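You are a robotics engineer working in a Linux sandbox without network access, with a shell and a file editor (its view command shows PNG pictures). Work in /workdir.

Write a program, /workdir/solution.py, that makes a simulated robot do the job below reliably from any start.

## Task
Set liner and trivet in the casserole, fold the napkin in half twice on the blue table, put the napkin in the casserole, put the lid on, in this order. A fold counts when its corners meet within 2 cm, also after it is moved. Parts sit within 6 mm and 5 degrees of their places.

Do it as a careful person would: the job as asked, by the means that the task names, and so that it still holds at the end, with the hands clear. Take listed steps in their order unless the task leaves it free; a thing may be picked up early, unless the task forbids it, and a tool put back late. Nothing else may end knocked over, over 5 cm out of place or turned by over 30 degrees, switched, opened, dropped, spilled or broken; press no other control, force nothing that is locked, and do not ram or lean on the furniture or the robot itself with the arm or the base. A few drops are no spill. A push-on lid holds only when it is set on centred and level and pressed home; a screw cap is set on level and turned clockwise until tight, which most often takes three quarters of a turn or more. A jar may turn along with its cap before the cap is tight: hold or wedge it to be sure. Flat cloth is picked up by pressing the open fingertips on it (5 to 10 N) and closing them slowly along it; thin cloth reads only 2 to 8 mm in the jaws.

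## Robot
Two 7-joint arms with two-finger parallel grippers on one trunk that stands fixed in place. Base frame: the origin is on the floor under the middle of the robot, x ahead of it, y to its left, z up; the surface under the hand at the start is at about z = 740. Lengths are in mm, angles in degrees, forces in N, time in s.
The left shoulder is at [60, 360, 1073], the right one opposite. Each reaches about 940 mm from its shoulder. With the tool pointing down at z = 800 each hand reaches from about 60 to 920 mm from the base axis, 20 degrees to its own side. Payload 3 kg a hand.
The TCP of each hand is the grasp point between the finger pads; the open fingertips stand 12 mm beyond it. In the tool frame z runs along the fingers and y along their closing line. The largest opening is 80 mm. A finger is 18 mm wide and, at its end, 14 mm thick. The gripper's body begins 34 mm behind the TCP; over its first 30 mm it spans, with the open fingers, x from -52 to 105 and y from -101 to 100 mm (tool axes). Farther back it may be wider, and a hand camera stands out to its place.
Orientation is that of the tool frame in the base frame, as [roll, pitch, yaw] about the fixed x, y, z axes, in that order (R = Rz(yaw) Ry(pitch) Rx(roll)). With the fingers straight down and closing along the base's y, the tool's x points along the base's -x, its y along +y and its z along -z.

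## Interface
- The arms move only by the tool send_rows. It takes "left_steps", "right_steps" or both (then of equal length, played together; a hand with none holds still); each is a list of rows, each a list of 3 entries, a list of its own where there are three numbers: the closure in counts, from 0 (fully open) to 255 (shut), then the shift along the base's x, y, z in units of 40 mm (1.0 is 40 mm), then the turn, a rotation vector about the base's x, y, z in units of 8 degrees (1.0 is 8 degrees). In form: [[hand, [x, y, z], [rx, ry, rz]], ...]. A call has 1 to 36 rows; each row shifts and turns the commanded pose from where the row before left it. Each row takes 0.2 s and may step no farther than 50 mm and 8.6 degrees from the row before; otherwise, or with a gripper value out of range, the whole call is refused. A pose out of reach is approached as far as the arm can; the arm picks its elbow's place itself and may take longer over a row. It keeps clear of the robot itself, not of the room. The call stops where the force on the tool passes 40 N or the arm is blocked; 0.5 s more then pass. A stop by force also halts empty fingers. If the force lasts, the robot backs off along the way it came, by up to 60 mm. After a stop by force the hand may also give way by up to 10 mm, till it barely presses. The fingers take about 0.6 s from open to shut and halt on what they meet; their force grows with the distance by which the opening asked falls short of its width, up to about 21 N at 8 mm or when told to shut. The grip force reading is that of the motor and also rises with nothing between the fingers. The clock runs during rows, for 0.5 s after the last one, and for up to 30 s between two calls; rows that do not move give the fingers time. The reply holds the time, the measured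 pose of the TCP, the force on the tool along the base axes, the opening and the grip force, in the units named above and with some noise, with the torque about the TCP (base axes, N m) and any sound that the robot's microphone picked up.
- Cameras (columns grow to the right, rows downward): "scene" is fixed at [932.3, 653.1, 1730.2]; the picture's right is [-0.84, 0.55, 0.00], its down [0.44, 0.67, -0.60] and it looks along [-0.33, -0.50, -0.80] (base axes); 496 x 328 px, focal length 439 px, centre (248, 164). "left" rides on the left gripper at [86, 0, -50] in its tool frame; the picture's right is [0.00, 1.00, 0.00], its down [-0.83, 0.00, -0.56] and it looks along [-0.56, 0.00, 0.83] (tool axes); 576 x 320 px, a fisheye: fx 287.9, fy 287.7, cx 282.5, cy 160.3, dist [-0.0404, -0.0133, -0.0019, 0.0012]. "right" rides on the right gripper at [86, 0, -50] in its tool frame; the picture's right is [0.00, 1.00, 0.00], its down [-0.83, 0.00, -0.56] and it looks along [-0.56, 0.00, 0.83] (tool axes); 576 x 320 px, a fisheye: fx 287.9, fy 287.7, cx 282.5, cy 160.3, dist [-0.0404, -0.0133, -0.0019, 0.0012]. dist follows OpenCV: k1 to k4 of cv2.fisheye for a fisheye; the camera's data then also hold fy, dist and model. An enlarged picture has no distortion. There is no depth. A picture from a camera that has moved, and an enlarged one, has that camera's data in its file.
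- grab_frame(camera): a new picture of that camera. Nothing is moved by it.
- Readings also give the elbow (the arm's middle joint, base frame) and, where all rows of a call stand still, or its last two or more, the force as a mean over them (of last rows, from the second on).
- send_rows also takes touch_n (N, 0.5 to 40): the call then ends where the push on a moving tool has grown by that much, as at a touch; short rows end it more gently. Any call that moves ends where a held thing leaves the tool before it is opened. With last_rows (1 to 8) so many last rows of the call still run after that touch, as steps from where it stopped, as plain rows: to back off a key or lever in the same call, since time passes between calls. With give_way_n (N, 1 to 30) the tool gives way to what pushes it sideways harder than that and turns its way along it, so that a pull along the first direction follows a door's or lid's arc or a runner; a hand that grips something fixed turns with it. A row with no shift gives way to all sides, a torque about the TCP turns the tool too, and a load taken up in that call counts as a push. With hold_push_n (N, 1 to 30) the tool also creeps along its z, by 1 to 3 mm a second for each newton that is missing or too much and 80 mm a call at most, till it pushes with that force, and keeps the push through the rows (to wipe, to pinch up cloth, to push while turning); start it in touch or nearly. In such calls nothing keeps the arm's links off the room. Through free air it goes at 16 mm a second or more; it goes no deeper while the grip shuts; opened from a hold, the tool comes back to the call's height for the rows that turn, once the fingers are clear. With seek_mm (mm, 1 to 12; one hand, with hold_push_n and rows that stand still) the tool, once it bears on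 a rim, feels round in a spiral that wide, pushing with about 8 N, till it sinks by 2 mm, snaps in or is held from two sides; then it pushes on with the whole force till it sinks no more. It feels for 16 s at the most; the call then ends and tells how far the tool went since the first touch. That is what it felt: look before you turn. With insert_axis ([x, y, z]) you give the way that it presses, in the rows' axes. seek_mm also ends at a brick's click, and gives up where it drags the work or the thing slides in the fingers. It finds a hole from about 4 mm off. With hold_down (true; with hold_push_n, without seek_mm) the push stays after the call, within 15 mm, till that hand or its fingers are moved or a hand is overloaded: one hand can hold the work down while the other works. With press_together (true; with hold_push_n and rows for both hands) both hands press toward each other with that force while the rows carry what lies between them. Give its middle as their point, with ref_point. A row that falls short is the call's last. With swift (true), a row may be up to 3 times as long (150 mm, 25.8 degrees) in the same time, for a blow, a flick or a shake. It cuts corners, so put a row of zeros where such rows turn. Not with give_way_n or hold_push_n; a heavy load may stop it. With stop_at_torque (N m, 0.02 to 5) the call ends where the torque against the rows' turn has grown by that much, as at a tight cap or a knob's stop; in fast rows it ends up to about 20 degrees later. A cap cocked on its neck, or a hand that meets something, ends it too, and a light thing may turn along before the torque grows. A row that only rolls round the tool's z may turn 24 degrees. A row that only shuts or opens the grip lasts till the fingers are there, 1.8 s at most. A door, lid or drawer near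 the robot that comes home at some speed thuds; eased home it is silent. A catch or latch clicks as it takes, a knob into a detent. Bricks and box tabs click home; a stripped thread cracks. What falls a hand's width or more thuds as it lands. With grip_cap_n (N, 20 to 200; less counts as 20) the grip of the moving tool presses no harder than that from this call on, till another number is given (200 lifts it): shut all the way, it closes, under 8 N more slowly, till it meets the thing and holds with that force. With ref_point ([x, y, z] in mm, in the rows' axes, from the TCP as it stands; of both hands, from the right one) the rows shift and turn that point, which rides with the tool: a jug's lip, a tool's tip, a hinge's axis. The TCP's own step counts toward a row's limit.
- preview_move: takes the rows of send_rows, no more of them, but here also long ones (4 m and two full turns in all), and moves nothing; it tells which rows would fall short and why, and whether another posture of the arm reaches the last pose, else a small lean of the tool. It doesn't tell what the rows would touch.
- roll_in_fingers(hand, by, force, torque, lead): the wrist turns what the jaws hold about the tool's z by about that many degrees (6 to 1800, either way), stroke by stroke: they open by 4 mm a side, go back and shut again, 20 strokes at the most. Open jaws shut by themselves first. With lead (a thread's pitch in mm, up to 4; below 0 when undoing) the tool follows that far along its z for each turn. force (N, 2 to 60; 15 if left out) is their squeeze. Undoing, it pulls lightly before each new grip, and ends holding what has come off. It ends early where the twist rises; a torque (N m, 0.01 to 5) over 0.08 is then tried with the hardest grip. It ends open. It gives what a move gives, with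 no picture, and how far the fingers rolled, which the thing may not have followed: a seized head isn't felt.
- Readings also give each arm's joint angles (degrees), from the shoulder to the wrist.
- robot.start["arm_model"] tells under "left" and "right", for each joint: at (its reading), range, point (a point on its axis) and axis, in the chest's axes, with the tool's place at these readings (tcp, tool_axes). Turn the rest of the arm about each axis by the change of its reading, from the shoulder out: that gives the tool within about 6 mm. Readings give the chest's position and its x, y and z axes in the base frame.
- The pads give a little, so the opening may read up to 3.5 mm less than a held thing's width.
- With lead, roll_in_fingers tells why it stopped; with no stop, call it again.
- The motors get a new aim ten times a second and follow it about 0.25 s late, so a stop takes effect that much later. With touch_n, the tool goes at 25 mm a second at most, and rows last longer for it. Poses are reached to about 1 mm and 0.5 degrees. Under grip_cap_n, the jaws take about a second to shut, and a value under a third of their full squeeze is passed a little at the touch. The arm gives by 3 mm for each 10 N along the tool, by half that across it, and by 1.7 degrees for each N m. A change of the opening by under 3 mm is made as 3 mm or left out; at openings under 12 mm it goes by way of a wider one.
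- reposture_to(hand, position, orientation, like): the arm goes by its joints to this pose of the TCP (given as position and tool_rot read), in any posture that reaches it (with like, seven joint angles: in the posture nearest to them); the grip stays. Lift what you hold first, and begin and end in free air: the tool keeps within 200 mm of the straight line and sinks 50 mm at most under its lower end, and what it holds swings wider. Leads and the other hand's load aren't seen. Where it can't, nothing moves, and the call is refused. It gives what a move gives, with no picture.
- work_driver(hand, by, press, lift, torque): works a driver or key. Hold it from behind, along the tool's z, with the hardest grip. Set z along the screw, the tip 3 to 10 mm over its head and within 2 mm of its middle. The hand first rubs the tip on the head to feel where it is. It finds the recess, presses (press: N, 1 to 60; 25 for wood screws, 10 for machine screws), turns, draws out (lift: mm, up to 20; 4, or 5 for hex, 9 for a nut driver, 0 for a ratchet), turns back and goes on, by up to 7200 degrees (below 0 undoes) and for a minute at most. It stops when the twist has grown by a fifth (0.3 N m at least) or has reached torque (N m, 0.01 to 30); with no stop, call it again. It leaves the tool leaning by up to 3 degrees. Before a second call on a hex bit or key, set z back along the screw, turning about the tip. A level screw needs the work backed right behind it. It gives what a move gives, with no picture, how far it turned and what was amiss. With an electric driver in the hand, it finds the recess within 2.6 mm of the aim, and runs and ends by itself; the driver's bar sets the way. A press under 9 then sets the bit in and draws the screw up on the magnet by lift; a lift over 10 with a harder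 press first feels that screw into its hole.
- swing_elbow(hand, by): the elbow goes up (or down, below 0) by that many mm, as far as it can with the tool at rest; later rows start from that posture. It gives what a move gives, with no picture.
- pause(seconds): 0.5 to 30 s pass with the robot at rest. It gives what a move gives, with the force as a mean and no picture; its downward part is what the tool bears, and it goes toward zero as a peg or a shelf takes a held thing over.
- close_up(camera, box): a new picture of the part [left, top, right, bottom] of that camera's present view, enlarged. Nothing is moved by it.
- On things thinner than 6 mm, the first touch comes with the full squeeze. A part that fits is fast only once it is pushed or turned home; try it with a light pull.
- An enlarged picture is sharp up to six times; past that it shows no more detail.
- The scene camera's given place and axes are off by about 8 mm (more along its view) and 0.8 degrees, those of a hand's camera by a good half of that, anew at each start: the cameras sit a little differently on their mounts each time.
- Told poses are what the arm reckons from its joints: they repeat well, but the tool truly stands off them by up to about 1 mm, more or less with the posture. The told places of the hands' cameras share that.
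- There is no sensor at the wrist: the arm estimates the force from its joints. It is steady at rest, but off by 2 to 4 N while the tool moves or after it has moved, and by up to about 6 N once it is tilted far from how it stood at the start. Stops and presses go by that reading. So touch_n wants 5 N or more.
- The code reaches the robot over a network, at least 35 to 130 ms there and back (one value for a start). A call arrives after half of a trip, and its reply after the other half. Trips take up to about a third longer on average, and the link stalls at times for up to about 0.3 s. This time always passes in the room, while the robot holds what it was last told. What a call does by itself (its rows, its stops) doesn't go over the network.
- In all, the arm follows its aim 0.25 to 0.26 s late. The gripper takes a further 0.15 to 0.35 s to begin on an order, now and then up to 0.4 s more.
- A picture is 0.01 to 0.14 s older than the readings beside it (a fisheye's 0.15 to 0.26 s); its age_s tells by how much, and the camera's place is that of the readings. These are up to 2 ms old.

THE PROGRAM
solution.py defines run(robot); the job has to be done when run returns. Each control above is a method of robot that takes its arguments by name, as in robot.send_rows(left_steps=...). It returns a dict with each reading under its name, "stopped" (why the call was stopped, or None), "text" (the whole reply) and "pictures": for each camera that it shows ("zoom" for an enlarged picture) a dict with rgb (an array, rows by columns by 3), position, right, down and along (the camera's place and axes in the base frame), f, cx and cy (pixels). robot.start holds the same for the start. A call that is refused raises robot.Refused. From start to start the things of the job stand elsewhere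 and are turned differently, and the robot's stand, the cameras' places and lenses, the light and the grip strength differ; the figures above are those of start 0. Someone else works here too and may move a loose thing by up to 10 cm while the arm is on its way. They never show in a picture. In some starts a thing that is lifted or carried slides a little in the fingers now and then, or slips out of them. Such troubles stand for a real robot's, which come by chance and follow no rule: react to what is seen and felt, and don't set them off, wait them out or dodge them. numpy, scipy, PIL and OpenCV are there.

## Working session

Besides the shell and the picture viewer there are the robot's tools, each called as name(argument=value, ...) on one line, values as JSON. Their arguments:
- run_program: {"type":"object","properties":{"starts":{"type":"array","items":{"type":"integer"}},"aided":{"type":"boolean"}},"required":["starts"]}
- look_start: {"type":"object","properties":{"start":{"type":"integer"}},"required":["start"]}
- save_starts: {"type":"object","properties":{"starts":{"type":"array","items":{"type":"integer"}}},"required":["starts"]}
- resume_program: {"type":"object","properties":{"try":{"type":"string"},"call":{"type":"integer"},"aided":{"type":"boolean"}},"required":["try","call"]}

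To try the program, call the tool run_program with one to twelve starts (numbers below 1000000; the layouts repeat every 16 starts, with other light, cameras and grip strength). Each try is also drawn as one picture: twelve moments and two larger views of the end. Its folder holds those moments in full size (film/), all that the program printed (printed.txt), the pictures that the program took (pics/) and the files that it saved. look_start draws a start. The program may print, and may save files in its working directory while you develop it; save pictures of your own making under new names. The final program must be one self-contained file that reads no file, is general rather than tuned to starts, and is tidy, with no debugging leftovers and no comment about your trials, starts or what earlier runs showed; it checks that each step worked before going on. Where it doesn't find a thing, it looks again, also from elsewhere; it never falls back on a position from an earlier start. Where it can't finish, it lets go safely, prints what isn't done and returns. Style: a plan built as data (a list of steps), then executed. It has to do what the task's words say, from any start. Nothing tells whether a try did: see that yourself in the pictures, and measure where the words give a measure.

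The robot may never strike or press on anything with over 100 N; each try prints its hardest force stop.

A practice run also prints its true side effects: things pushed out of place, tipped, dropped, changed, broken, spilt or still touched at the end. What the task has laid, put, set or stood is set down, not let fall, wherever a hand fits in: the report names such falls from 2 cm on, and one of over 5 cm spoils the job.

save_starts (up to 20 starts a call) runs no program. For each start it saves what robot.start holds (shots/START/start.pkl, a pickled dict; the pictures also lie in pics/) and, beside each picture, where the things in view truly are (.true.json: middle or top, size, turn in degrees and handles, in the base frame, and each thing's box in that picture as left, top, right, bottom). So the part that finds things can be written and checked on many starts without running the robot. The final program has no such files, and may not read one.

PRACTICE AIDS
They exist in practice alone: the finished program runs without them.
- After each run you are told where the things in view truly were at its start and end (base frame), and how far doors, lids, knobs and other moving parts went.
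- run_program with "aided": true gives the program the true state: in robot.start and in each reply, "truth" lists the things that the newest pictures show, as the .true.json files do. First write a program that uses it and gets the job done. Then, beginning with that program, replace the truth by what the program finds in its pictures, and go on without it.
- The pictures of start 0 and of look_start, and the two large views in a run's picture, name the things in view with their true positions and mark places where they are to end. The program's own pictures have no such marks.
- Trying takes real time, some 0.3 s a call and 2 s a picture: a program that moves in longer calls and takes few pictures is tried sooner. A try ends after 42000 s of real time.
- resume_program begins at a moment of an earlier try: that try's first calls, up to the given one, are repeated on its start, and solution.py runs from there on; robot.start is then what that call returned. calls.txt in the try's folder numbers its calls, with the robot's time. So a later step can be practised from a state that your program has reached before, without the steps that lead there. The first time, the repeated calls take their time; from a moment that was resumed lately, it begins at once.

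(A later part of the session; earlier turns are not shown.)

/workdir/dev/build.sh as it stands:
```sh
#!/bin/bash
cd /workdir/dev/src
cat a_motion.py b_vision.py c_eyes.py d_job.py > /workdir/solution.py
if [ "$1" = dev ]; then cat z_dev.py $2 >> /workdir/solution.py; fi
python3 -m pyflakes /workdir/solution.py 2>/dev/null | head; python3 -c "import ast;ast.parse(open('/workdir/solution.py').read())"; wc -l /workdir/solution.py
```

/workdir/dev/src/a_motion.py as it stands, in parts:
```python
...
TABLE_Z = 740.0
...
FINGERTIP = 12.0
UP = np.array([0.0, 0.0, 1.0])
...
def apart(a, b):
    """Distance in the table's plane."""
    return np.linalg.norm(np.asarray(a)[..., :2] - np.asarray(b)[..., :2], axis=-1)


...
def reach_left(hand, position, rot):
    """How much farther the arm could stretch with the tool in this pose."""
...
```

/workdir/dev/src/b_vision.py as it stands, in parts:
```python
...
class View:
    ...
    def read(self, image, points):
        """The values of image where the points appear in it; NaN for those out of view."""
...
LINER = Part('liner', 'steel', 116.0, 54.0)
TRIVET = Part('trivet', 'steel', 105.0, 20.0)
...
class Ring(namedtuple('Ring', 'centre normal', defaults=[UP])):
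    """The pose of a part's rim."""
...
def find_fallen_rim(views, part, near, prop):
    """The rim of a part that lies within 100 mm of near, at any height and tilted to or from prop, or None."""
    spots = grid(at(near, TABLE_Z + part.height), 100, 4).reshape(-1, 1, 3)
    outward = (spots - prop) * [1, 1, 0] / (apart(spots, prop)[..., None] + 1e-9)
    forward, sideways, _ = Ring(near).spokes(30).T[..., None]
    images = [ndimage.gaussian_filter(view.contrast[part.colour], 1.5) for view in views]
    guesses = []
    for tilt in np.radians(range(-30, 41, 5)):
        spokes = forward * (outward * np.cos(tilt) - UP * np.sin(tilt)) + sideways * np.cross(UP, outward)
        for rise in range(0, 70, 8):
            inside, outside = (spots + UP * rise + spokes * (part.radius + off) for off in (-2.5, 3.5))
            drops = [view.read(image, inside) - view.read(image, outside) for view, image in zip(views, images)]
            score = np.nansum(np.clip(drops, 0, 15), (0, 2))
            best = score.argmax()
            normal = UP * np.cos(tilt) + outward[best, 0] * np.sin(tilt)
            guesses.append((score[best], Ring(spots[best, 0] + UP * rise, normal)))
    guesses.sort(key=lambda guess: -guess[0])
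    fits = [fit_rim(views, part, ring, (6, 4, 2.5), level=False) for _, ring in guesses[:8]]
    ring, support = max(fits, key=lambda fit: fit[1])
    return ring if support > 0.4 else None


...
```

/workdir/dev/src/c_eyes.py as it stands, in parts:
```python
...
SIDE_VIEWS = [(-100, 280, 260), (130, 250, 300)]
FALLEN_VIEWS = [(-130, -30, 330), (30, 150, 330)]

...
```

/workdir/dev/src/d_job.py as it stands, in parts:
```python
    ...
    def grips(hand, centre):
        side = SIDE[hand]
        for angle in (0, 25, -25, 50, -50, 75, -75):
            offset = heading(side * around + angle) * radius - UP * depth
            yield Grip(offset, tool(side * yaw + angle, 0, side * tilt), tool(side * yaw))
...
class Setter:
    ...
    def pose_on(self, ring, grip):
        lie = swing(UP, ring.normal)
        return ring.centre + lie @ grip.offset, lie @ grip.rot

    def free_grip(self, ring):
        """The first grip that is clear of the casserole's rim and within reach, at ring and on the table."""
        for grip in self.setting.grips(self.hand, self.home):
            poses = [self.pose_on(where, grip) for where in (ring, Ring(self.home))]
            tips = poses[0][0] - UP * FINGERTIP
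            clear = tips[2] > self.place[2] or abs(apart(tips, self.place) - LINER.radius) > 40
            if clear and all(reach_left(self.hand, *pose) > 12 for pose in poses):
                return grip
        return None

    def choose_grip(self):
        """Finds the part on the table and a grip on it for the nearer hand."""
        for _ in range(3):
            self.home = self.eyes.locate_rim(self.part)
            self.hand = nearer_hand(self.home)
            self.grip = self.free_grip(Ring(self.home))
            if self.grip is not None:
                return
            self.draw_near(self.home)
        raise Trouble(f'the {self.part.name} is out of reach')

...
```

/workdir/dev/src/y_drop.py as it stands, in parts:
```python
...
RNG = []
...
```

```bash
cd /workdir/dev; cat src/z_dev.py src/y_drop.py; cat fs.py; ls ../runs | tail -20
```

```text
# ---- development logging
import traceback
np.set_printoptions(precision=1, suppress=True, linewidth=200)
TRUTH = {}
LOG = open('log.txt', 'w')
NAMES = {'casserole': 'casserole', 'liner': 'steel liner', 'trivet': 'steel trivet', 'lid': 'casserole lid', 'napkin': 'napkin'}
NOW = {'t': 0, 'n': 0}
def log(*a):
    print('%5.0f #%d' % (NOW['t'], NOW['n']), *a, file=LOG, flush=True)
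def true(part):
    return TRUTH.get(NAMES[part.name], {})
class Spy:
    def __init__(s, robot):
        s.r = robot; s.start = robot.start; s.Refused = robot.Refused; s.take(robot.start)
    def take(s, r):
        for t in r.get('truth') or []:
            if 'centre' in t:
                if t['name'] == 'casserole' and t['name'] in TRUTH and apart(t['centre'], TRUTH['casserole']['centre']) > 1.5: log('   CASSEROLE MOVED', np.subtract(t['centre'], TRUTH['casserole']['centre']))
                TRUTH[t['name']] = t
        if 't' in r: NOW['t'] = r['t']
    def __getattr__(s, name):
        def call(**k):
            t0 = NOW['t']
            try: r = getattr(s.r, name)(**k)
            except s.Refused as e:
                log('   REFUSED', name, k.get('hand'), np.round(k.get('position', 0)), str(e)[:150]); raise
            NOW['n'] += 1; s.take(r)
            if name == 'reposture_to': log('   posture', k['hand'], np.round(k['position']), np.round(r[k['hand'] + '_joint angles']), np.round(r[k['hand'] + '_elbow']), 'dt %.1f' % (r['t'] - t0))
            st = r.get('stopped')
            if st and 'changed by as much' not in st: log('   STOP', st[:st.find(';')][:95], *[np.round(r[h + k]).astype(int).tolist() for k in ('_position', '_contact_force' if 'force' in st else '_joint angles') for h in HANDS])
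            elif not st:
                for line in r['text'].split('\n'):
                    if 'out of reach' in line: log('   SHORT', line[:5], line[58:170], *[np.round(r[h + k]).astype(int).tolist() for k in ('_position', '_joint angles') for h in HANDS])
                    if 'thud' in line or 'click' in line: log('   SOUND', line[:150])
            return r
        return call
def after(owner, name, show):
    f = getattr(owner, name) if owner else globals()[name]
    def g(*a, **k):
        r = f(*a, **k)
        try: show(r, *a, **k)
        except Exception: log('LOGERR', traceback.format_exc()[-300:])
        return r
    setattr(owner, name, g) if owner else globals().__setitem__(name, g)
def err(part, c):
    return (c - true(part)['centre'])[:2] if true(part) else ''
def own():
    return np.array(true(NAPKIN)['own_corners'])
def spread():
    C = own(); return round(max(np.linalg.norm(a - b) for a in C for b in C))
after(Eyes, 'survey', lambda r, e, *parts: log('survey', *['%s %s' % (p.name, err(p, e.places[p])) for p in parts]))
after(None, 'fit_mount', lambda r, *a: log('mount', r[0][:3], (r[0][3:] * 10), 'scatter %.2f' % r[1]))
after(None, 'find_level_rim', lambda r, v, part, near, support=0: log(' rim', part.name, 'close' if support else '', None if r is None else err(part, r), 'su %.2f' % FIT[0][1]))
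after(None, 'table_edge', lambda r, *a: log(' edge', r))
def show_loose(r, views, part, guess):
    ring, su = r; t = true(part)
    mid = ring.centre - ring.normal * (part.height / 2 if part is not LID else -13)
    log(' held', part.name, 'off guess', ring.centre - guess.centre, 'tilt %.1f su %.2f' % (ring.tilt, su), *(['err', mid - t['centre'], 'true tilt', t['tilt']] if t else []))
after(None, 'fit_loose_rim', show_loose)
after(Setter, 'take', lambda r, s, *a: log(' picked', s.part.name, s.hand, s.arms.width(s.hand), s.arms.pose(s.hand)[0], 'yaw %.0f' % yaw_of(s.hand, s.arms.pose(s.hand)[1])))
def show_low(r, s, ring):
    t = None
    log(' lowered', s.part.name, s.arms.state[s.hand + '_contact_force'], 'above seat %.1f' % (s.expected_ring().centre[2] - s.setting.seat), *([np.subtract(t['centre'], true(CASSEROLE)['centre']), t['tilt']] if t else []))
after(Setter, 'lower', show_low)
def show_fit(r, view, part, seat):
    log('  seatfit', part.name, (r[0].centre - seat)[:2], 'su %.2f' % r[1], *([np.subtract(true(part)['centre'], true(CASSEROLE)['centre']), true(part)['tilt']] if true(part) else []))
after(Setter, 'seated', lambda r, s: log(' seated', s.part.name, r, 'su %.2f' % FIT[0][1], (FIT[0][0].centre - s.place)[:2], *([np.subtract(true(s.part)['centre'], true(CASSEROLE)['centre']), true(s.part)['tilt']] if true(s.part) else [])))
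FIT = [0]
after(None, 'fit_level_rim', lambda r, *a: FIT.__setitem__(0, r))
after(Setter, 'draw_near', lambda r, s, c: log(' drew', c, s.arms.pose(s.hand)[0]))
def show_cloth(c, view, near, line):
    if c is None: return log(' cloth none')
    o = []
    if true(NAPKIN):
        F = np.array([heading(c.line), heading(c.line + 90)]).T; K = (np.array(true(NAPKIN)['corners']) - c.centre) @ F
        o = ['box', np.r_[K.min(0), K.max(0)][[0, 2, 1, 3]].round(), 'own', str(((own() - c.centre) @ F).round().astype(int).tolist()).replace(' ', ''), 'S', spread(), 'top', true(NAPKIN)['top_z'] - 740]
    log(' cloth', c.centre[:2].round(), 'line %.1f %.0fx%.0f' % (c.line, c.width, c.length), *o)
after(None, 'find_cloth', show_cloth)
after(Folder, 'slide', lambda r, f, c, s: log(' slid', s[:2]))
Folder.widths = lambda f: np.array([f.arms.width(h) for h in HANDS])
CS = []
ENDS = []
after(None, 'cloth_ends', lambda r, *a: ENDS.append(r))
def show_still(r, f, cloth):
    if true(NAPKIN): CS[:] = [own()]
    log(' extent', np.round([*ENDS[-2], ENDS[-1][0]]).astype(int), 'w', f.widths(), r)
after(Folder, 'still_there', show_still)
def show_uneven(r, f, line):
    o = ['drawn']
    if true(NAPKIN) and CS:
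        e = heading(line + 90); C0 = CS[0]; d = (C0 - own()) @ e * np.sign((C0 - C0.mean(0)) @ e)
        o = ['drawn', d.round().astype(int)[[0, 1, 3, 2]]]
    log(' extent', np.round([*ENDS[-2], *ENDS[-1]]).astype(int), 'w', f.widths(), *o)
after(Folder, 'unevenness', show_uneven)
after(None, 'count_holes', lambda r, *a: log(' holes', r))
after(Folder, 'scoop', lambda r, f, *c: log(' scoop', f.widths()))
_release = Folder.release
def release(f, pair, *a):
    log(' release', f.widths()); _release(f, pair, *a)
after(Arms, 'grip', lambda r, a, hands, w: w == 22 and log('  opened', *[a.state[h + '_contact_force'] for h in HANDS]))
SU = []
after(None, 'fit_rim', lambda r, *a, **k: SU.append(round(r[1], 2)))
def show_fallen(ring, views, part, near, prop):
    t = true(part); o = []
    if ring is not None and t: o = ['err', ring.centre - ring.normal * (part.height / 2 if part is not LID else -13) - t['centre'], 'tilt %.1f' % ring.tilt]
    log(' fallen', part.name, 'near', near[:2].round(), 'prop', prop.round(), 'true', t.get('centre'), t.get('tilt'), 'su', max(SU[-8:]), *o)
after(None, 'find_fallen_rim', show_fallen)
Folder.release = release
_carry = carry_out
def carry_out(job, step):
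    log('==', step.title); return _carry(job, step)
after(Job, 'clear_hands', lambda r, j: log('!! trouble'))
_run = run
def run(robot):
    _run(Spy(robot)); log('end')

_align = Setter.align
RNG = []
def align(s):
    if not RNG: RNG.append(np.random.default_rng(int(abs(s.arms.robot.start['left_position'][0] * 10 + s.arms.robot.start['right_position'][1] * 100))))
    if getattr(s, 'dropped', 0) >= 2: return _align(s)
    s.dropped = getattr(s, 'dropped', 0) + 1
    place, carrying = s.place, s.grip.carrying
    normal = carrying @ s.in_hand.normal
    sag = s.part.radius * np.linalg.norm(normal[:2])
    goal = Ring(place + UP * (20 + sag) + normal * s.part.height, normal)
    s.arms.make_way(s.hand, place)
    path = s.arms.line_to({s.hand: (goal.centre - carrying @ s.in_hand.centre, carrying)}, 10)
    k = int(RNG[0].integers(1, 22)); s.arms.follow(path[:max(len(path) - k, 1)][::-2][::-1])
    log(' DROP', s.part.name, k * 10)
    s.arms.grip([s.hand], 50); s.arms.grip([s.hand], 0)
    raise Trouble('drop')
Setter.align = align
PLAN[5:8] = []
PLAN[3:] = [p._replace(tries=6) for p in PLAN[3:]]
import glob,sys,re
for r in [a for a in sys.argv[1:] if a!='-v']:
    for f in sorted(glob.glob(f'/workdir/runs/{r}_start*/log.txt'),key=lambda f:int(re.findall(r'start(\d+)',f)[0])):
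        out=[re.findall(r'start(\d+)',f)[0]+':']; on=False; want=False
        for l in open(f):
            l=re.sub(r'\s+',' ',l).replace('. ',' ').replace('.]',']').replace('[ ','[').replace(' ]',']')
            if 'in half again' in l: on=True
            if '== put the lid' in l: on=False
            if not on: continue
            if ' variant' in l: out.append('\n   V'+l.split('variant ')[1].strip().replace(' ','/'))
            if ' cloth' in l and 'own' in l and not want and int(re.findall(r'S (\d+)',l)[0])>200:
                o=eval(re.findall(r'own (\S+)',l)[0]); out.append('e%d,%d l%d,%d'%(o[0][0],o[1][0],o[3][1]-o[0][1],o[2][1]-o[1][1]))
            if ' extent' in l and 'drawn' not in l and '-v' not in sys.argv: continue
            if ' extent' in l: out.append(l.split('extent ')[1].strip().replace(' ',',').replace(',w,',' w').replace(',drawn,',' d') if '[40,40' not in l else '')
            if 'regrasp' in l: out.append('RE'+l.split('regrasp ')[1].replace('variant ','').replace(' ','')[:6])
            if '!!' in l: out.append('!!')
            if ' release' in l: want=True; out.append('r'+l.split('release ')[1].strip().replace(' ',','))
            if ' scoop' in l: out.append('| sc'+l.split('scoop ')[1].strip().replace(' ',','))
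            if want and ' cloth' in l:
                want=False; out.append(re.findall(r'\d+x\d+',l)[0] if 'x' in l else 'none')
                if 'own' in l:
                    o=eval(re.findall(r'own (\S+)',l)[0]); S=int(re.findall(r'S (\d+)',l)[0])
                    out.append('S%d'%S+str([[p[0]-o[0][0],p[1]-o[0][1]] for p in o[1:]]).replace(' ',''))
        print(*out)
060_start149
060_start150
060_start151
061_start152
061_start153
061_start154
061_start155
062_start153
063_start153
064_start153
065_start153
066_start153
067_start0
067_start1
067_start10
067_start2
067_start3
067_start4
067_start5
067_start7
```

```bash
cd /workdir/runs; for d in 067_*; do echo "=== $d"; cat $d/printed.txt | sort | uniq -c; sed -n '/== set the trivet/,/== put the lid/p' $d/log.txt | grep -E "DROP|fallen|picked|trouble|STOP|seated" | cut -c1-200 | head -14; done
```

```text
=== 067_start0
      1 Not done: set the trivet in the liner; put the lid on
      2 set the liner in the casserole: drop
      1 set the liner in the casserole: stopped in row 5 (right hand): the held thing left the tool; the commanded pose is now the measured one
      1 set the liner in the casserole: the liner has been moved
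      1 set the trivet in the liner: drop
      5 set the trivet in the liner: the fingers landed on the trivet
  400 #248  picked trivet left 3.6 [554.  524.4 758.6] yaw 0
  411 #252  DROP trivet 190
  422 #258 !! trouble
  431 #263  seated trivet False su 0.51 [ 0.9 -1. ] [ 22. 216.  11.] 17
  441 #270  fallen trivet near [516.  36.] prop [ 497. -147.  802.] true [519.0, 68.0, 779.0] 17 su 0.96 err [-0.   0.4  1.6] tilt 15.9
  456 #275 !! trouble
  464 #280  seated trivet False su 0.51 [ 0.5 -1. ] [ 22. 216.  11.] 17
  475 #287  fallen trivet near [516.  36.] prop [ 497. -147.  802.] true [519.0, 68.0, 779.0] 17 su 0.96 err [-0.1  0.3  1.5] tilt 16.1
  490 #292 !! trouble
  498 #297  seated trivet False su 0.55 [ 1.  -1.2] [ 22. 216.  11.] 17
  508 #304  fallen trivet near [516.  36.] prop [ 497. -147.  802.] true [519.0, 68.0, 779.0] 17 su 0.96 err [-0.   0.4  1.7] tilt 15.8
  523 #309 !! trouble
  531 #314  seated trivet False su 0.52 [ 0.7 -1.1] [ 22. 216.  11.] 17
  541 #321  fallen trivet near [516.  36.] prop [ 497. -147.  802.] true [519.0, 68.0, 779.0] 17 su 0.94 err [-0.   0.3  1.4] tilt 16.0
=== 067_start1
      1 Not done: set the trivet in the liner; put the lid on
      2 set the liner in the casserole: drop
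      1 set the trivet in the liner: drop
      5 set the trivet in the liner: the fingers missed the trivet
  338 #193  picked trivet left 3.4 [646.6 499.8 757.5] yaw 0
  351 #197  DROP trivet 100
  362 #203 !! trouble
  371 #208  seated trivet False su 0.51 [ 0.8 -1. ] [ 30. 244. -17.] 0
  383 #215  fallen trivet near [ 559. -121.] prop [ 542. -214.  802.] true [573.0, 28.0, 751.0] 0 su 0.54 err [ -41.  -235.5   67.8] tilt 0.4
  402 #222 !! trouble
  412 #227  seated trivet False su 0.53 [ 0.9 -1.1] [ 30. 244. -17.] 0
  424 #234  fallen trivet near [ 559. -121.] prop [ 542. -214.  802.] true [573.0, 28.0, 751.0] 0 su 0.53 err [ -41.9 -235.3   70.1] tilt 0.4
  443 #241 !! trouble
  452 #246  seated trivet False su 0.60 [ 1.  -1.1] [ 30. 244. -17.] 0
  464 #253  fallen trivet near [ 559. -121.] prop [ 542. -214.  802.] true [573.0, 28.0, 751.0] 0 su 0.54 err [ -42.1 -234.9   70.9] tilt 0.4
  482 #260 !! trouble
  492 #265  seated trivet False su 0.59 [ 1.4 -0.1] [ 30. 244. -17.] 0
  503 #272  fallen trivet near [ 559. -121.] prop [ 542. -214.  802.] true [573.0, 28.0, 751.0] 0 su 0.5 err [ -35.9 -233.8   54.3] tilt 3.9
=== 067_start10
      1 Not done: set the trivet in the liner; put the lid on
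      2 set the liner in the casserole: drop
      1 set the trivet in the liner: drop
      5 set the trivet in the liner: the fingers landed on the trivet
  357 #213  picked trivet left 2.6 [589.7 477.9 758.1] yaw -0
  368 #217  DROP trivet 210
  380 #223 !! trouble
  388 #228  seated trivet False su 0.48 [0.7 0.2] [ 22. 214.  11.] 17
  399 #235  fallen trivet near [559. -31.] prop [ 542. -235.  802.] true [563.0, -20.0, 779.0] 17 su 0.96 err [ 0.4 -0.5  1.1] tilt 16.3
  414 #240 !! trouble
  423 #245  seated trivet False su 0.48 [1. 0.] [ 22. 214.  11.] 17
  434 #252  fallen trivet near [559. -31.] prop [ 542. -235.  802.] true [563.0, -20.0, 779.0] 17 su 0.92 err [ 0.5 -0.2  1.5] tilt 16.2
  450 #257 !! trouble
  458 #262  seated trivet False su 0.53 [ 0.7 -0.3] [ 22. 214.  11.] 17
  469 #269  fallen trivet near [559. -31.] prop [ 542. -235.  802.] true [563.0, -20.0, 779.0] 17 su 0.93 err [ 0.4 -0.   1.1] tilt 16.1
  485 #274 !! trouble
  494 #279  seated trivet False su 0.43 [0.4 0.4] [ 22. 214.  11.] 17
  504 #286  fallen trivet near [559. -31.] prop [ 542. -235.  802.] true [563.0, -20.0, 779.0] 17 su 0.94 err [ 0.6 -0.2  0.9] tilt 16.2
=== 067_start2
      1 Done.
      2 put the lid on: drop
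      1 put the lid on: stopped in row 5 (left hand): the held thing left the tool; the commanded pose is now the measured one
      2 set the liner in the casserole: drop
      1 set the trivet in the liner: drop
  206 #130  picked trivet left 2.4 [578.6 530.4 757.1] yaw -0
  220 #134  DROP trivet 10
  230 #140 !! trouble
  240 #145  seated trivet True su 0.74 [-1.6  1.2] [-1. -2. -6.] 0
=== 067_start3
      1 Not done: set the trivet in the liner; put the lid on
      1 set the liner in the casserole: drop
      1 set the liner in the casserole: the liner has been moved
      1 set the trivet in the liner: drop
      5 set the trivet in the liner: the fingers landed on the trivet
  143 #103  picked trivet left 3.7 [603.5 477.7 758.4] yaw -0
  154 #107  DROP trivet 160
  165 #113 !! trouble
  173 #118  seated trivet False su 0.65 [ 1.3 -1.1] [ 38. 188.  16.] 20
  184 #125  fallen trivet near [515. -43.] prop [ 481. -195.  802.] true [521.0, -7.0, 784.0] 20 su 0.94 err [0.  0.4 2.4] tilt 19.3
  200 #130 !! trouble
  208 #135  seated trivet False su 0.57 [ 1.1 -1.3] [ 38. 188.  16.] 20
  219 #142  fallen trivet near [515. -43.] prop [ 481. -195.  802.] true [521.0, -7.0, 784.0] 20 su 0.95 err [0.2 0.7 2.6] tilt 19.3
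  235 #147 !! trouble
  243 #152  seated trivet False su 0.71 [ 1.2 -1.1] [ 38. 188.  16.] 20
  254 #159  fallen trivet near [515. -43.] prop [ 481. -195.  802.] true [521.0, -7.0, 784.0] 20 su 0.93 err [-0.   0.8  2.7] tilt 19.4
  270 #164 !! trouble
  279 #170  seated trivet False su 0.72 [ 1.2 -1.1] [ 38. 188.  16.] 20
  290 #177  fallen trivet near [515. -43.] prop [ 481. -195.  802.] true [521.0, -7.0, 784.0] 20 su 0.92 err [0.1 1.  2.9] tilt 19.2
=== 067_start4
      1 Not done: set the trivet in the liner; put the lid on
      2 set the liner in the casserole: drop
      1 set the liner in the casserole: stopped in row 6 (right hand): the held thing left the tool; the commanded pose is now the measured one
      1 set the trivet in the liner: drop
      5 set the trivet in the liner: the fingers landed on the trivet
  362 #218  picked trivet left 3.6 [501.9 508.2 758.4] yaw -0
  374 #222  DROP trivet 180
  384 #228 !! trouble
  393 #233  seated trivet False su 0.44 [1.3 0.6] [  4. 190.  17.] 20
  403 #240  fallen trivet near [496. -22.] prop [ 494. -196.  802.] true [496.0, -4.0, 785.0] 20 su 0.91 err [-0.5 -0.   1.9] tilt 19.5
  418 #245 !! trouble
  427 #250  seated trivet False su 0.43 [0.8 0.3] [  4. 195.  16.] 20
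  437 #257  fallen trivet near [496. -22.] prop [ 494. -196.  802.] true [496.0, 1.0, 784.0] 20 su 0.93 err [-0.1  0.1  1.8] tilt 19.0
  452 #262 !! trouble
  460 #267  seated trivet False su 0.42 [1.3 0.6] [  4. 195.  16.] 20
  471 #274  fallen trivet near [496. -22.] prop [ 494. -196.  802.] true [496.0, 1.0, 784.0] 20 su 0.93 err [-0.3  0.2  1.7] tilt 18.9
  486 #279 !! trouble
  495 #284  seated trivet False su 0.46 [ 0.5 -1.7] [  4. 195.  16.] 20
  505 #291  fallen trivet near [496. -22.] prop [ 494. -196.  802.] true [496.0, 1.0, 784.0] 20 su 0.95 err [-0.2  0.3  1.8] tilt 19.0
=== 067_start5
      1 Not done: set the trivet in the liner; put the lid on
      2 set the liner in the casserole: drop
      1 set the trivet in the liner: drop
      1 set the trivet in the liner: stopped in row 7 (left hand): the held thing left the tool; the commanded pose is now the measured one
      4 set the trivet in the liner: the fingers landed on the trivet
  310 #188  picked trivet left 2.2 [438.  524.4 758.4] yaw 0
  313 #190    STOP stopped in row 7 (left hand): the held thing left the tool [438, 524, 859] [530, -197, 1049] [-27, 4, 1, 150, 20, 33, -43] [33, 6, -8, 113, -15, 84, -31]
  320 #195 !! trouble
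  341 #209  picked trivet left 2.2 [433.4 537.4 758.7] yaw -0
  353 #213  DROP trivet 130
  363 #219 !! trouble
  372 #224  seated trivet False su 0.49 [ 1.3 -0.1] [-20. 178.  19.] 22
  389 #240  fallen trivet near [ 489. -118.] prop [ 504. -243.  802.] true [483.0, -65.0, 787.0] 22 su 0.89 err [0.7 0.4 0.7] tilt 22.0
  405 #245 !! trouble
  413 #250  seated trivet False su 0.41 [1.5 0.5] [-20. 178.  19.] 22
  431 #266  fallen trivet near [ 489. -118.] prop [ 504. -243.  802.] true [483.0, -65.0, 787.0] 22 su 0.87 err [0.8 0.4 1. ] tilt 22.1
  446 #271 !! trouble
  454 #276  seated trivet False su 0.48 [ 1.7 -0.6] [-20. 178.  19.] 22
  472 #292  fallen trivet near [ 489. -118.] prop [ 504. -243.  802.] true [483.0, -65.0, 787.0] 22 su 0.89 err [0.6 0.3 1.4] tilt 22.0
=== 067_start7
      1 Done.
      2 put the lid on: drop
      1 put the lid on: stopped in row 6 (left hand): the held thing left the tool; the commanded pose is now the measured one
      2 set the liner in the casserole: drop
      1 set the liner in the casserole: stopped in row 6 (right hand): the held thing left the tool; the commanded pose is now the measured one
      1 set the trivet in the liner: drop
  380 #216  picked trivet left 2.5 [686.4 645.2 756.9] yaw -0
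  394 #220  DROP trivet 40
  405 #226 !! trouble
  415 #231  seated trivet True su 0.82 [ 0.2 -1.2] [ 1. -2. -6.] 0
```

```bash
cd /workdir/dev/src; python3 - <<'E'
import re
s=open('d_job.py').read()
old=s[s.index("    def free_grip(self, ring):"):s.index("    def choose_grip(self):")]
new='''    def free_grip(self, ring):
        """A grip that is clear of the table and the casserole's rim, and within reach at ring and at home."""
        best, best_clearance = None, -np.inf
        for grip in self.setting.grips(self.hand, self.home):
            poses = [self.pose_on(where, grip) for where in (ring, Ring(self.home))]
            tips = poses[0][0] - UP * FINGERTIP
            clear = tips[2] > self.place[2] or abs(apart(tips, self.place) - LINER.radius) > 40
            clearance = min(tips[2] - TABLE_Z, 22)
            if clear and clearance > best_clearance + 1 and all(reach_left(self.hand, *pose) > 12 for pose in poses):
                best, best_clearance = grip, clearance
        return best

'''
s=s.replace(old,new); open('d_job.py','w').write(s)
s=open('b_vision.py').read()
s=s.replace("return ring if support > 0.4 else None","return ring if support > 0.63 else None"); open('b_vision.py','w').write(s)
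s=open('c_eyes.py').read()
s=s.replace("FALLEN_VIEWS = [(-130, -30, 330), (30, 150, 330)]","FALLEN_VIEWS = [(-140, 20, 330), (50, 160, 330)]"); open('c_eyes.py','w').write(s)
s=open('y_drop.py').read()
s=s.replace("if getattr(s, 'dropped', 0) >= 2:","if getattr(s, 'dropped', 0) >= 2 or s.part is not TRIVET:")
s=s.replace("k = int(RNG[0].integers(1, 22))","k = int(RNG[0].integers(*((8, 22), (22, 50))[s.dropped - 1]))")
s=s.replace("PLAN[5:8] = []\n","PLAN[6:] = []\n")
open('y_drop2.py','w').write(s)
E
cd ..; ./build.sh dev y_drop2.py
```

```text
1387 /workdir/solution.py
```

run_program(starts=[0,1,3,4,5,10,6,8], aided=true)

```text
start 0: the program ran to its end; ended at 437 s after 263 calls; force stops 0; side effects: none; picture: runs/068_start0/film.png
truly, at the start (base frame, mm): casserole middle [498.0, -149.0, 768.0], turned -96.0 degrees; steel liner middle [669.0, -461.0, 767.0], turned -122.0 degrees; steel trivet middle [554.0, 423.0, 750.0], turned 29.0 degrees; napkin middle [500.0, 133.0, 741.0], its own corners [[367.0, 257.0, 741.0], [380.0, -2.0, 742.0], [632.0, 8.0, 743.0], [626.0, 267.0, 742.0]], 100% lying open; blue table top [700.0, 0.0, 740.0], turned -90.0 degrees; casserole top [498.0, -149.0, 756.0], turned -96.0 degrees; casserole lid middle [856.0, 51.0, 763.0], turned -134.0 degrees
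truly, at the end (base frame, mm): casserole middle [497.0, -149.0, 768.0], turned -96.0 degrees; steel liner middle [499.0, -148.0, 775.0], turned -123.0 degrees; steel trivet middle [498.0, -147.0, 762.0], turned 26.0 degrees; napkin middle [511.0, 186.0, 742.0], its own corners [[644.0, 235.0, 741.0], [458.0, 54.0, 741.0], [464.0, 50.0, 744.0], [647.0, 233.0, 743.0]], 52% lying open; blue table top [700.0, 0.0, 740.0], turned -90.0 degrees; casserole top [497.0, -149.0, 756.0], turned -96.0 degrees; casserole lid middle [856.0, 51.0, 763.0], turned -134.0 degrees
set the trivet in the liner: drop
set the trivet in the liner: drop
Done.

start 1: the program ran to its end; ended at 478 s after 257 calls; force stops 0; side effects: none; picture: runs/068_start1/film.png
truly, at the start (base frame, mm): casserole middle [540.0, -216.0, 768.0], turned -106.0 degrees; steel liner middle [477.0, -517.0, 767.0], turned -87.0 degrees; steel trivet middle [647.0, 396.0, 750.0], turned 77.0 degrees; napkin middle [520.0, 88.0, 741.0], its own corners [[384.0, 208.0, 741.0], [405.0, -50.0, 743.0], [656.0, -33.0, 743.0], [642.0, 225.0, 742.0]], 100% lying open; blue table top [700.0, -50.0, 740.0], turned -90.0 degrees; casserole top [540.0, -216.0, 756.0], turned -106.0 degrees; casserole lid middle [857.0, 0.0, 763.0], turned 103.0 degrees
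truly, at the end (base frame, mm): casserole middle [540.0, -216.0, 768.0], turned -106.0 degrees; steel liner middle [540.0, -217.0, 775.0], turned -84.0 degrees; steel trivet middle [540.0, -215.0, 762.0], turned 72.0 degrees; napkin middle [524.0, 110.0, 742.0], its own corners [[657.0, 160.0, 741.0], [472.0, -21.0, 741.0], [477.0, -26.0, 743.0], [660.0, 157.0, 743.0]], 52% lying open; blue table top [700.0, -50.0, 740.0], turned -90.0 degrees; casserole top [540.0, -216.0, 756.0], turned -106.0 degrees; casserole lid middle [857.0, 0.0, 763.0], turned 103.0 degrees
set the trivet in the liner: drop
set the trivet in the liner: the fingers landed on the trivet
set the trivet in the liner: drop
Done.

start 3: the program ran to its end; ended at 424 s after 242 calls; force stops 0; side effects: none; picture: runs/068_start3/film.png
truly, at the start (base frame, mm): casserole middle [482.0, -195.0, 768.0], turned -89.0 degrees; steel liner middle [469.0, -516.0, 767.0], turned 132.0 degrees; steel trivet middle [603.0, 375.0, 750.0], turned 15.0 degrees; napkin middle [520.0, 88.0, 741.0], its own corners [[384.0, 208.0, 741.0], [405.0, -50.0, 743.0], [656.0, -33.0, 743.0], [642.0, 225.0, 742.0]], 100% lying open; blue table top [700.0, -50.0, 740.0], turned -90.0 degrees; casserole top [482.0, -195.0, 756.0], turned -89.0 degrees; casserole lid middle [850.0, -39.0, 763.0], turned 21.0 degrees
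truly, at the end (base frame, mm): casserole middle [482.0, -195.0, 768.0], turned -89.0 degrees; steel liner middle [482.0, -195.0, 775.0], turned 130.0 degrees; steel trivet middle [482.0, -195.0, 762.0], turned 7.0 degrees; napkin middle [525.0, 136.0, 742.0], its own corners [[658.0, 185.0, 741.0], [472.0, 5.0, 741.0], [478.0, 0.0, 743.0], [661.0, 183.0, 743.0]], 52% lying open; blue table top [700.0, -50.0, 740.0], turned -90.0 degrees; casserole top [482.0, -195.0, 756.0], turned -89.0 degrees; casserole lid middle [850.0, -39.0, 763.0], turned 21.0 degrees
set the trivet in the liner: drop
set the trivet in the liner: drop
Done.

start 4: the program ran to its end; ended at 438 s after 250 calls; force stops 0; side effects: none; picture: runs/068_start4/film.png
truly, at the start (base frame, mm): casserole middle [492.0, -195.0, 768.0], turned -94.0 degrees; steel liner middle [550.0, -504.0, 767.0], turned 64.0 degrees; steel trivet middle [501.0, 406.0, 750.0], turned -61.0 degrees; napkin middle [520.0, 88.0, 741.0], its own corners [[384.0, 208.0, 741.0], [405.0, -50.0, 743.0], [656.0, -33.0, 743.0], [642.0, 225.0, 742.0]], 100% lying open; blue table top [700.0, -50.0, 740.0], turned -90.0 degrees; casserole top [492.0, -195.0, 756.0], turned -94.0 degrees; casserole lid middle [867.0, 42.0, 763.0], turned 65.0 degrees
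truly, at the end (base frame, mm): casserole middle [491.0, -195.0, 768.0], turned -94.0 degrees; steel liner middle [493.0, -195.0, 775.0], turned 68.0 degrees; steel trivet middle [493.0, -194.0, 762.0], turned -53.0 degrees; napkin middle [525.0, 136.0, 742.0], its own corners [[658.0, 186.0, 741.0], [473.0, 5.0, 741.0], [479.0, 1.0, 744.0], [661.0, 184.0, 743.0]], 51% lying open; blue table top [700.0, -50.0, 740.0], turned -90.0 degrees; casserole top [491.0, -195.0, 756.0], turned -94.0 degrees; casserole lid middle [867.0, 42.0, 763.0], turned 65.0 degrees
set the trivet in the liner: drop
set the trivet in the liner: drop
Done.

start 5: the program ran to its end; ended at 446 s after 257 calls; force stops 0; side effects: none; picture: runs/068_start5/film.png
truly, at the start (base frame, mm): casserole middle [504.0, -244.0, 768.0], turned 90.0 degrees; steel liner middle [544.0, -521.0, 767.0], turned -10.0 degrees; steel trivet middle [439.0, 422.0, 750.0], turned -20.0 degrees; napkin middle [520.0, 88.0, 741.0], its own corners [[384.0, 208.0, 741.0], [405.0, -50.0, 743.0], [656.0, -33.0, 743.0], [642.0, 225.0, 742.0]], 100% lying open; blue table top [700.0, -50.0, 740.0], turned -90.0 degrees; casserole top [504.0, -244.0, 756.0], turned 90.0 degrees; casserole lid middle [821.0, 22.0, 763.0], turned -107.0 degrees
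truly, at the end (base frame, mm): casserole middle [503.0, -244.0, 768.0], turned 90.0 degrees; steel liner middle [504.0, -242.0, 775.0], turned -8.0 degrees; steel trivet middle [503.0, -243.0, 762.0], turned -22.0 degrees; napkin middle [525.0, 85.0, 742.0], its own corners [[658.0, 135.0, 742.0], [471.0, -45.0, 741.0], [478.0, -50.0, 744.0], [661.0, 132.0, 744.0]], 52% lying open; blue table top [700.0, -50.0, 740.0], turned -90.0 degrees; casserole top [503.0, -244.0, 756.0], turned 90.0 degrees; casserole lid middle [821.0, 22.0, 763.0], turned -107.0 degrees
set the trivet in the liner: drop
set the trivet in the liner: stopped in row 5 (left hand): the held thing left the tool; the commanded pose is now the measured one
set the trivet in the liner: drop
Done.

start 10: the program ran to its end; ended at 463 s after 259 calls; force stops 0; side effects: none; picture: runs/068_start10/film.png
truly, at the start (base frame, mm): casserole middle [542.0, -234.0, 768.0], turned -91.0 degrees; steel liner middle [536.0, -524.0, 767.0], turned 17.0 degrees; steel trivet middle [589.0, 376.0, 750.0], turned 124.0 degrees; napkin middle [559.0, 81.0, 741.0], its own corners [[430.0, 209.0, 741.0], [436.0, -50.0, 742.0], [688.0, -47.0, 743.0], [688.0, 211.0, 742.0]], 100% lying open; blue table top [750.0, -50.0, 740.0], turned -90.0 degrees; casserole top [542.0, -234.0, 756.0], turned -91.0 degrees; casserole lid middle [897.0, -172.0, 763.0], turned 137.0 degrees
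truly, at the end (base frame, mm): casserole middle [540.0, -234.0, 768.0], turned -91.0 degrees; steel liner middle [542.0, -234.0, 775.0], turned 19.0 degrees; steel trivet middle [542.0, -233.0, 762.0], turned 112.0 degrees; napkin middle [565.0, 105.0, 742.0], its own corners [[699.0, 155.0, 741.0], [513.0, -26.0, 741.0], [518.0, -31.0, 743.0], [702.0, 151.0, 743.0]], 52% lying open; blue table top [750.0, -50.0, 740.0], turned -90.0 degrees; casserole top [540.0, -234.0, 756.0], turned -91.0 degrees; casserole lid middle [897.0, -172.0, 763.0], turned 137.0 degrees
set the trivet in the liner: drop
set the trivet in the liner: drop
Done.

start 6: the program ran to its end; ended at 574 s after 312 calls; force stops 0; side effects: none; picture: runs/068_start6/film.png
truly, at the start (base frame, mm): casserole middle [582.0, -172.0, 768.0], turned -90.0 degrees; steel liner middle [608.0, -474.0, 767.0], turned -161.0 degrees; steel trivet middle [627.0, 426.0, 750.0], turned 124.0 degrees; napkin middle [520.0, 138.0, 741.0], its own corners [[384.0, 258.0, 741.0], [405.0, 0.0, 743.0], [656.0, 17.0, 743.0], [642.0, 275.0, 742.0]], 100% lying open; blue table top [700.0, 0.0, 740.0], turned -90.0 degrees; casserole top [582.0, -172.0, 756.0], turned -90.0 degrees; casserole lid middle [879.0, 20.0, 763.0], turned -102.0 degrees
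truly, at the end (base frame, mm): casserole middle [581.0, -172.0, 768.0], turned -89.0 degrees; steel liner middle [582.0, -172.0, 775.0], turned -159.0 degrees; steel trivet middle [583.0, -171.0, 762.0], turned 142.0 degrees; napkin middle [536.0, 165.0, 742.0], its own corners [[669.0, 216.0, 741.0], [484.0, 34.0, 741.0], [490.0, 30.0, 743.0], [672.0, 213.0, 743.0]], 52% lying open; blue table top [700.0, 0.0, 740.0], turned -90.0 degrees; casserole top [581.0, -172.0, 756.0], turned -89.0 degrees; casserole lid middle [879.0, 20.0, 763.0], turned -102.0 degrees
set the trivet in the liner: drop
set the trivet in the liner: stopped in row 6 (left hand): the held thing left the tool; the commanded pose is now the measured one
set the trivet in the liner: stopped in row 6 (left hand): the held thing left the tool; the commanded pose is now the measured one
set the trivet in the liner: drop
Done.

start 8: the program ran to its end; ended at 432 s after 253 calls; force stops 1, the hardest at 40 N; side effects: none; picture: runs/068_start8/film.png
truly, at the start (base frame, mm): casserole middle [494.0, -245.0, 768.0], turned -91.0 degrees; steel liner middle [493.0, -565.0, 767.0], turned -121.0 degrees; steel trivet middle [643.0, 386.0, 750.0], turned 94.0 degrees; napkin middle [482.0, 34.0, 741.0], its own corners [[349.0, 157.0, 741.0], [363.0, -101.0, 742.0], [615.0, -90.0, 743.0], [607.0, 168.0, 742.0]], 100% lying open; blue table top [700.0, -100.0, 740.0], turned -90.0 degrees; casserole top [494.0, -245.0, 756.0], turned -91.0 degrees; casserole lid middle [822.0, 41.0, 763.0], turned 1.0 degrees
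truly, at the end (base frame, mm): casserole middle [494.0, -245.0, 768.0], turned -91.0 degrees; steel liner middle [495.0, -244.0, 775.0], turned -121.0 degrees; steel trivet middle [495.0, -243.0, 762.0], turned 98.0 degrees; napkin middle [500.0, 85.0, 742.0], its own corners [[633.0, 135.0, 741.0], [448.0, -45.0, 741.0], [452.0, -50.0, 744.0], [636.0, 132.0, 743.0]], 52% lying open; blue table top [700.0, -100.0, 740.0], turned -90.0 degrees; casserole top [494.0, -245.0, 756.0], turned -91.0 degrees; casserole lid middle [822.0, 41.0, 763.0], turned 1.0 degrees
set the trivet in the liner: drop
set the trivet in the liner: drop
Done.
```

```bash
cd /workdir/runs; grep -B3 -A2 "STOP.*force" 068_start8/log.txt | cut -c1-260; for d in 068_*; do echo "== $d"; grep -E "DROP|fallen|picked tri|trouble|CASSEROLE" $d/log.txt | cut -c1-150 | grep -v trouble; done | head -70
```

```text
  124 #88    posture left [ 409.  -61. 1076.] [ 48. -10.   2. 138.  -1.  28. -35.] [  76.  337. 1398.] dt 2.8
  128 #91    posture left [ 604.  -88. 1105.] [ 22.  39.  20.  59.   8.  92. -56.] [ 290.  239. 1271.] dt 3.0
  129 #93  held liner off guess [ 1.5 -0.6 -0.5] tilt 0.6 su 0.69 err [-0.2 -0.6 -0.2] true tilt 0
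  136 #96    STOP stopped in row 12 (right hand): the force on the tool passed its limit at 40 N (the readings ar [604, -88, 1105] [384, -244, 808] [0, 0, 0] [2, 1, -1]
  136 #96  lowered liner [1.6, 1.3, -1.1] above seat 16.3
  144 #101    posture left [ 320.  480. 1080.] [-24. -51.  -0. 160.  -0.  70. -24.] [-115.  282. 1337.] dt 3.5
== 068_start0
  173 #124  picked trivet left 3.6 [554.8 525.2 758.4] yaw 0
  184 #128  DROP trivet 210
  213 #146  fallen trivet near [520.  56.] prop [ 498. -148.  802.] true [521.0, 80.0, 751.0] 0 su 0.9 err [-0.1  0.7  0.8] tilt 0.4
  243 #161  picked trivet left 3.4 [521.2 182.1 759.8] yaw 0
  247 #164  DROP trivet 460
  276 #182  fallen trivet near [520.  70.] prop [ 499. -148.  802.] true [519.0, 80.0, 751.0] 0 su 0.9 err [-0.1  0.3  0.9] tilt 0.6
  306 #197  picked trivet left 3.6 [518.9 181.4 759.7] yaw 0
== 068_start1
  155 #105  picked trivet left 3.2 [647.5 499.  758.6] yaw -0
  168 #109  DROP trivet 150
  199 #127  fallen trivet near [566. -74.] prop [ 540. -216.  802.] true [575.0, -44.0, 788.0] 22 su 0.87 err [-0.6  1.   0.7] tilt 22.4
  236 #144  fallen trivet near [566. -74.] prop [ 540. -216.  802.] true [575.0, -44.0, 788.0] 22 su 0.89 err [-0.6  1.   0.4] tilt 22.4
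  252 #149  picked trivet left 3.1 [496.3  22.7 778.5] yaw 56
  301 #172  picked trivet left 3.4 [645.5 495.3 758.9] yaw 0
  312 #176  DROP trivet 330
  354 #198  picked trivet left 3.2 [595.3 204.4 758.8] yaw -0
== 068_start10
  183 #124  picked trivet left 2.9 [589.2 478.3 758.5] yaw 0
  196 #128  DROP trivet 110
  226 #146  fallen trivet near [ 551. -131.] prop [ 542. -235.  802.] true [559.0, -53.0, 786.0] 21 su 0.84 err [-0.  -0.6  2.5] tilt 20.7
  242 #151  picked trivet left 2.6 [480.3  10.1 773.6] yaw 56
  291 #174  picked trivet left 3.2 [590.5 477.  758.3] yaw 0
  302 #178  DROP trivet 330
  342 #200  picked trivet left 2.6 [563.8 189.7 758.5] yaw -0
== 068_start3
  143 #101  picked trivet left 3.7 [603.9 477.8 758.5] yaw -0
  155 #105  DROP trivet 90
  184 #123  fallen trivet near [ 500. -111.] prop [ 482. -194.  802.] true [504.0, -93.0, 812.0] 0 su 0.71 err [0.  0.4 1.4] tilt 0.4
  199 #128  picked trivet left 3.3 [503.9   8.5 821.8] yaw 0
  248 #151  picked trivet left 3.3 [600.4 476.4 757.6] yaw -0
  258 #155  DROP trivet 420
  294 #176  picked trivet left 2.2 [559.5 310.9 758.5] yaw 0
== 068_start4
  156 #108  picked trivet left 3.6 [501.1 507.1 758.4] yaw -0
  168 #112  DROP trivet 150
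  198 #130  fallen trivet near [495. -51.] prop [ 492. -196.  802.] true [493.0, -3.0, 784.0] 20 su 0.93 err [-0.6  0.   2.1] tilt 19.5
  214 #135  picked trivet left 3.6 [394.   24.3 785.1] yaw 80
  261 #158  picked trivet left 3.6 [503.9 507.6 758.3] yaw -0
  271 #162  DROP trivet 330
  310 #184  picked trivet left 2.8 [494.8 230.5 758.3] yaw -0
== 068_start5
  140 #101  picked trivet left 2.8 [440.5 524.1 758.6] yaw 0
  153 #105  DROP trivet 170
  182 #123  fallen trivet near [488. -82.] prop [ 504. -244.  802.] true [483.0, -55.0, 785.0] 21 su 0.94 err [0.5 0.9 1.1] tilt 20.3
  198 #128  picked trivet left 2.2 [383.6 -26.7 783.9] yaw 80
  228 #147  fallen trivet near [484. -51.] prop [ 504. -244.  802.] true [469.0, -46.0, 783.0] 19 su 0.97 err [0.1 0.3 0.9] tilt 18.8
  243 #152  picked trivet left 3.4 [548.3  20.6 776.9] yaw -55
  287 #174  picked trivet left 2.5 [438.2 524.3 758.5] yaw 0
  296 #178  DROP trivet 420
  331 #199  picked trivet left 2.8 [461.4 267.2 758.7] yaw 0
== 068_start6
  173 #116  picked trivet left 2.7 [628.  528.1 758.7] yaw -0
  186 #120  DROP trivet 130
  216 #138  fallen trivet near [592. -48.] prop [ 582. -171.  802.] true [598.0, 15.0, 785.0] 21 su 0.94 err [-0.1  0.5  0.8] tilt 20.7
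  233 #143  picked trivet left 2.3 [499.9  42.2 784.6] yaw 80
  263 #161  fallen trivet near [598.  19.] prop [ 582. -171.  802.] true [600.0, 26.0, 783.0] 19 su 0.94 err [-0.2  1.1  1.6] tilt 19.3
  279 #166  picked trivet left 2.3 [501.5  55.3 784.4] yaw 80
  309 #184  fallen trivet near [599.  30.] prop [ 582. -171.  802.] true [563.0, 56.0, 751.0] 0 su 0.94 err [-0.4  1.   0.5] tilt 0.5
  344 #202  picked trivet left 3.5 [563.7 159.5 759.8] yaw -0
  349 #205  DROP trivet 220
  380 #223  fallen trivet near [565.  37.] prop [ 582. -172.  802.] true [565.0, 43.0, 779.0] 17 su 0.98 err [-0.1  0.7  1.3] tilt 16.1
  398 #228  picked trivet left 3.1 [465.3  70.7 777.3] yaw 78
  452 #253  picked trivet left 2.3 [564.3 163.9 759.5] yaw 0
== 068_start8
  168 #118  picked trivet left 3.1 [642.2 487.4 758.7] yaw -0
  180 #122  DROP trivet 140
  209 #140  fallen trivet near [ 526. -112.] prop [ 494. -244.  802.] true [538.0, -71.0, 788.0] 22 su 0.86 err [-0.7  0.1  0.8] tilt 22.2
  225 #145  picked trivet left 3.4 [460.4  -5.4 778.8] yaw 56
  272 #168  picked trivet left 2.4 [644.5 486.5 758.8] yaw -0
```

```bash
cd /workdir/dev; cp -r src src_068; ./build.sh dev
```

```text
1367 /workdir/solution.py
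```

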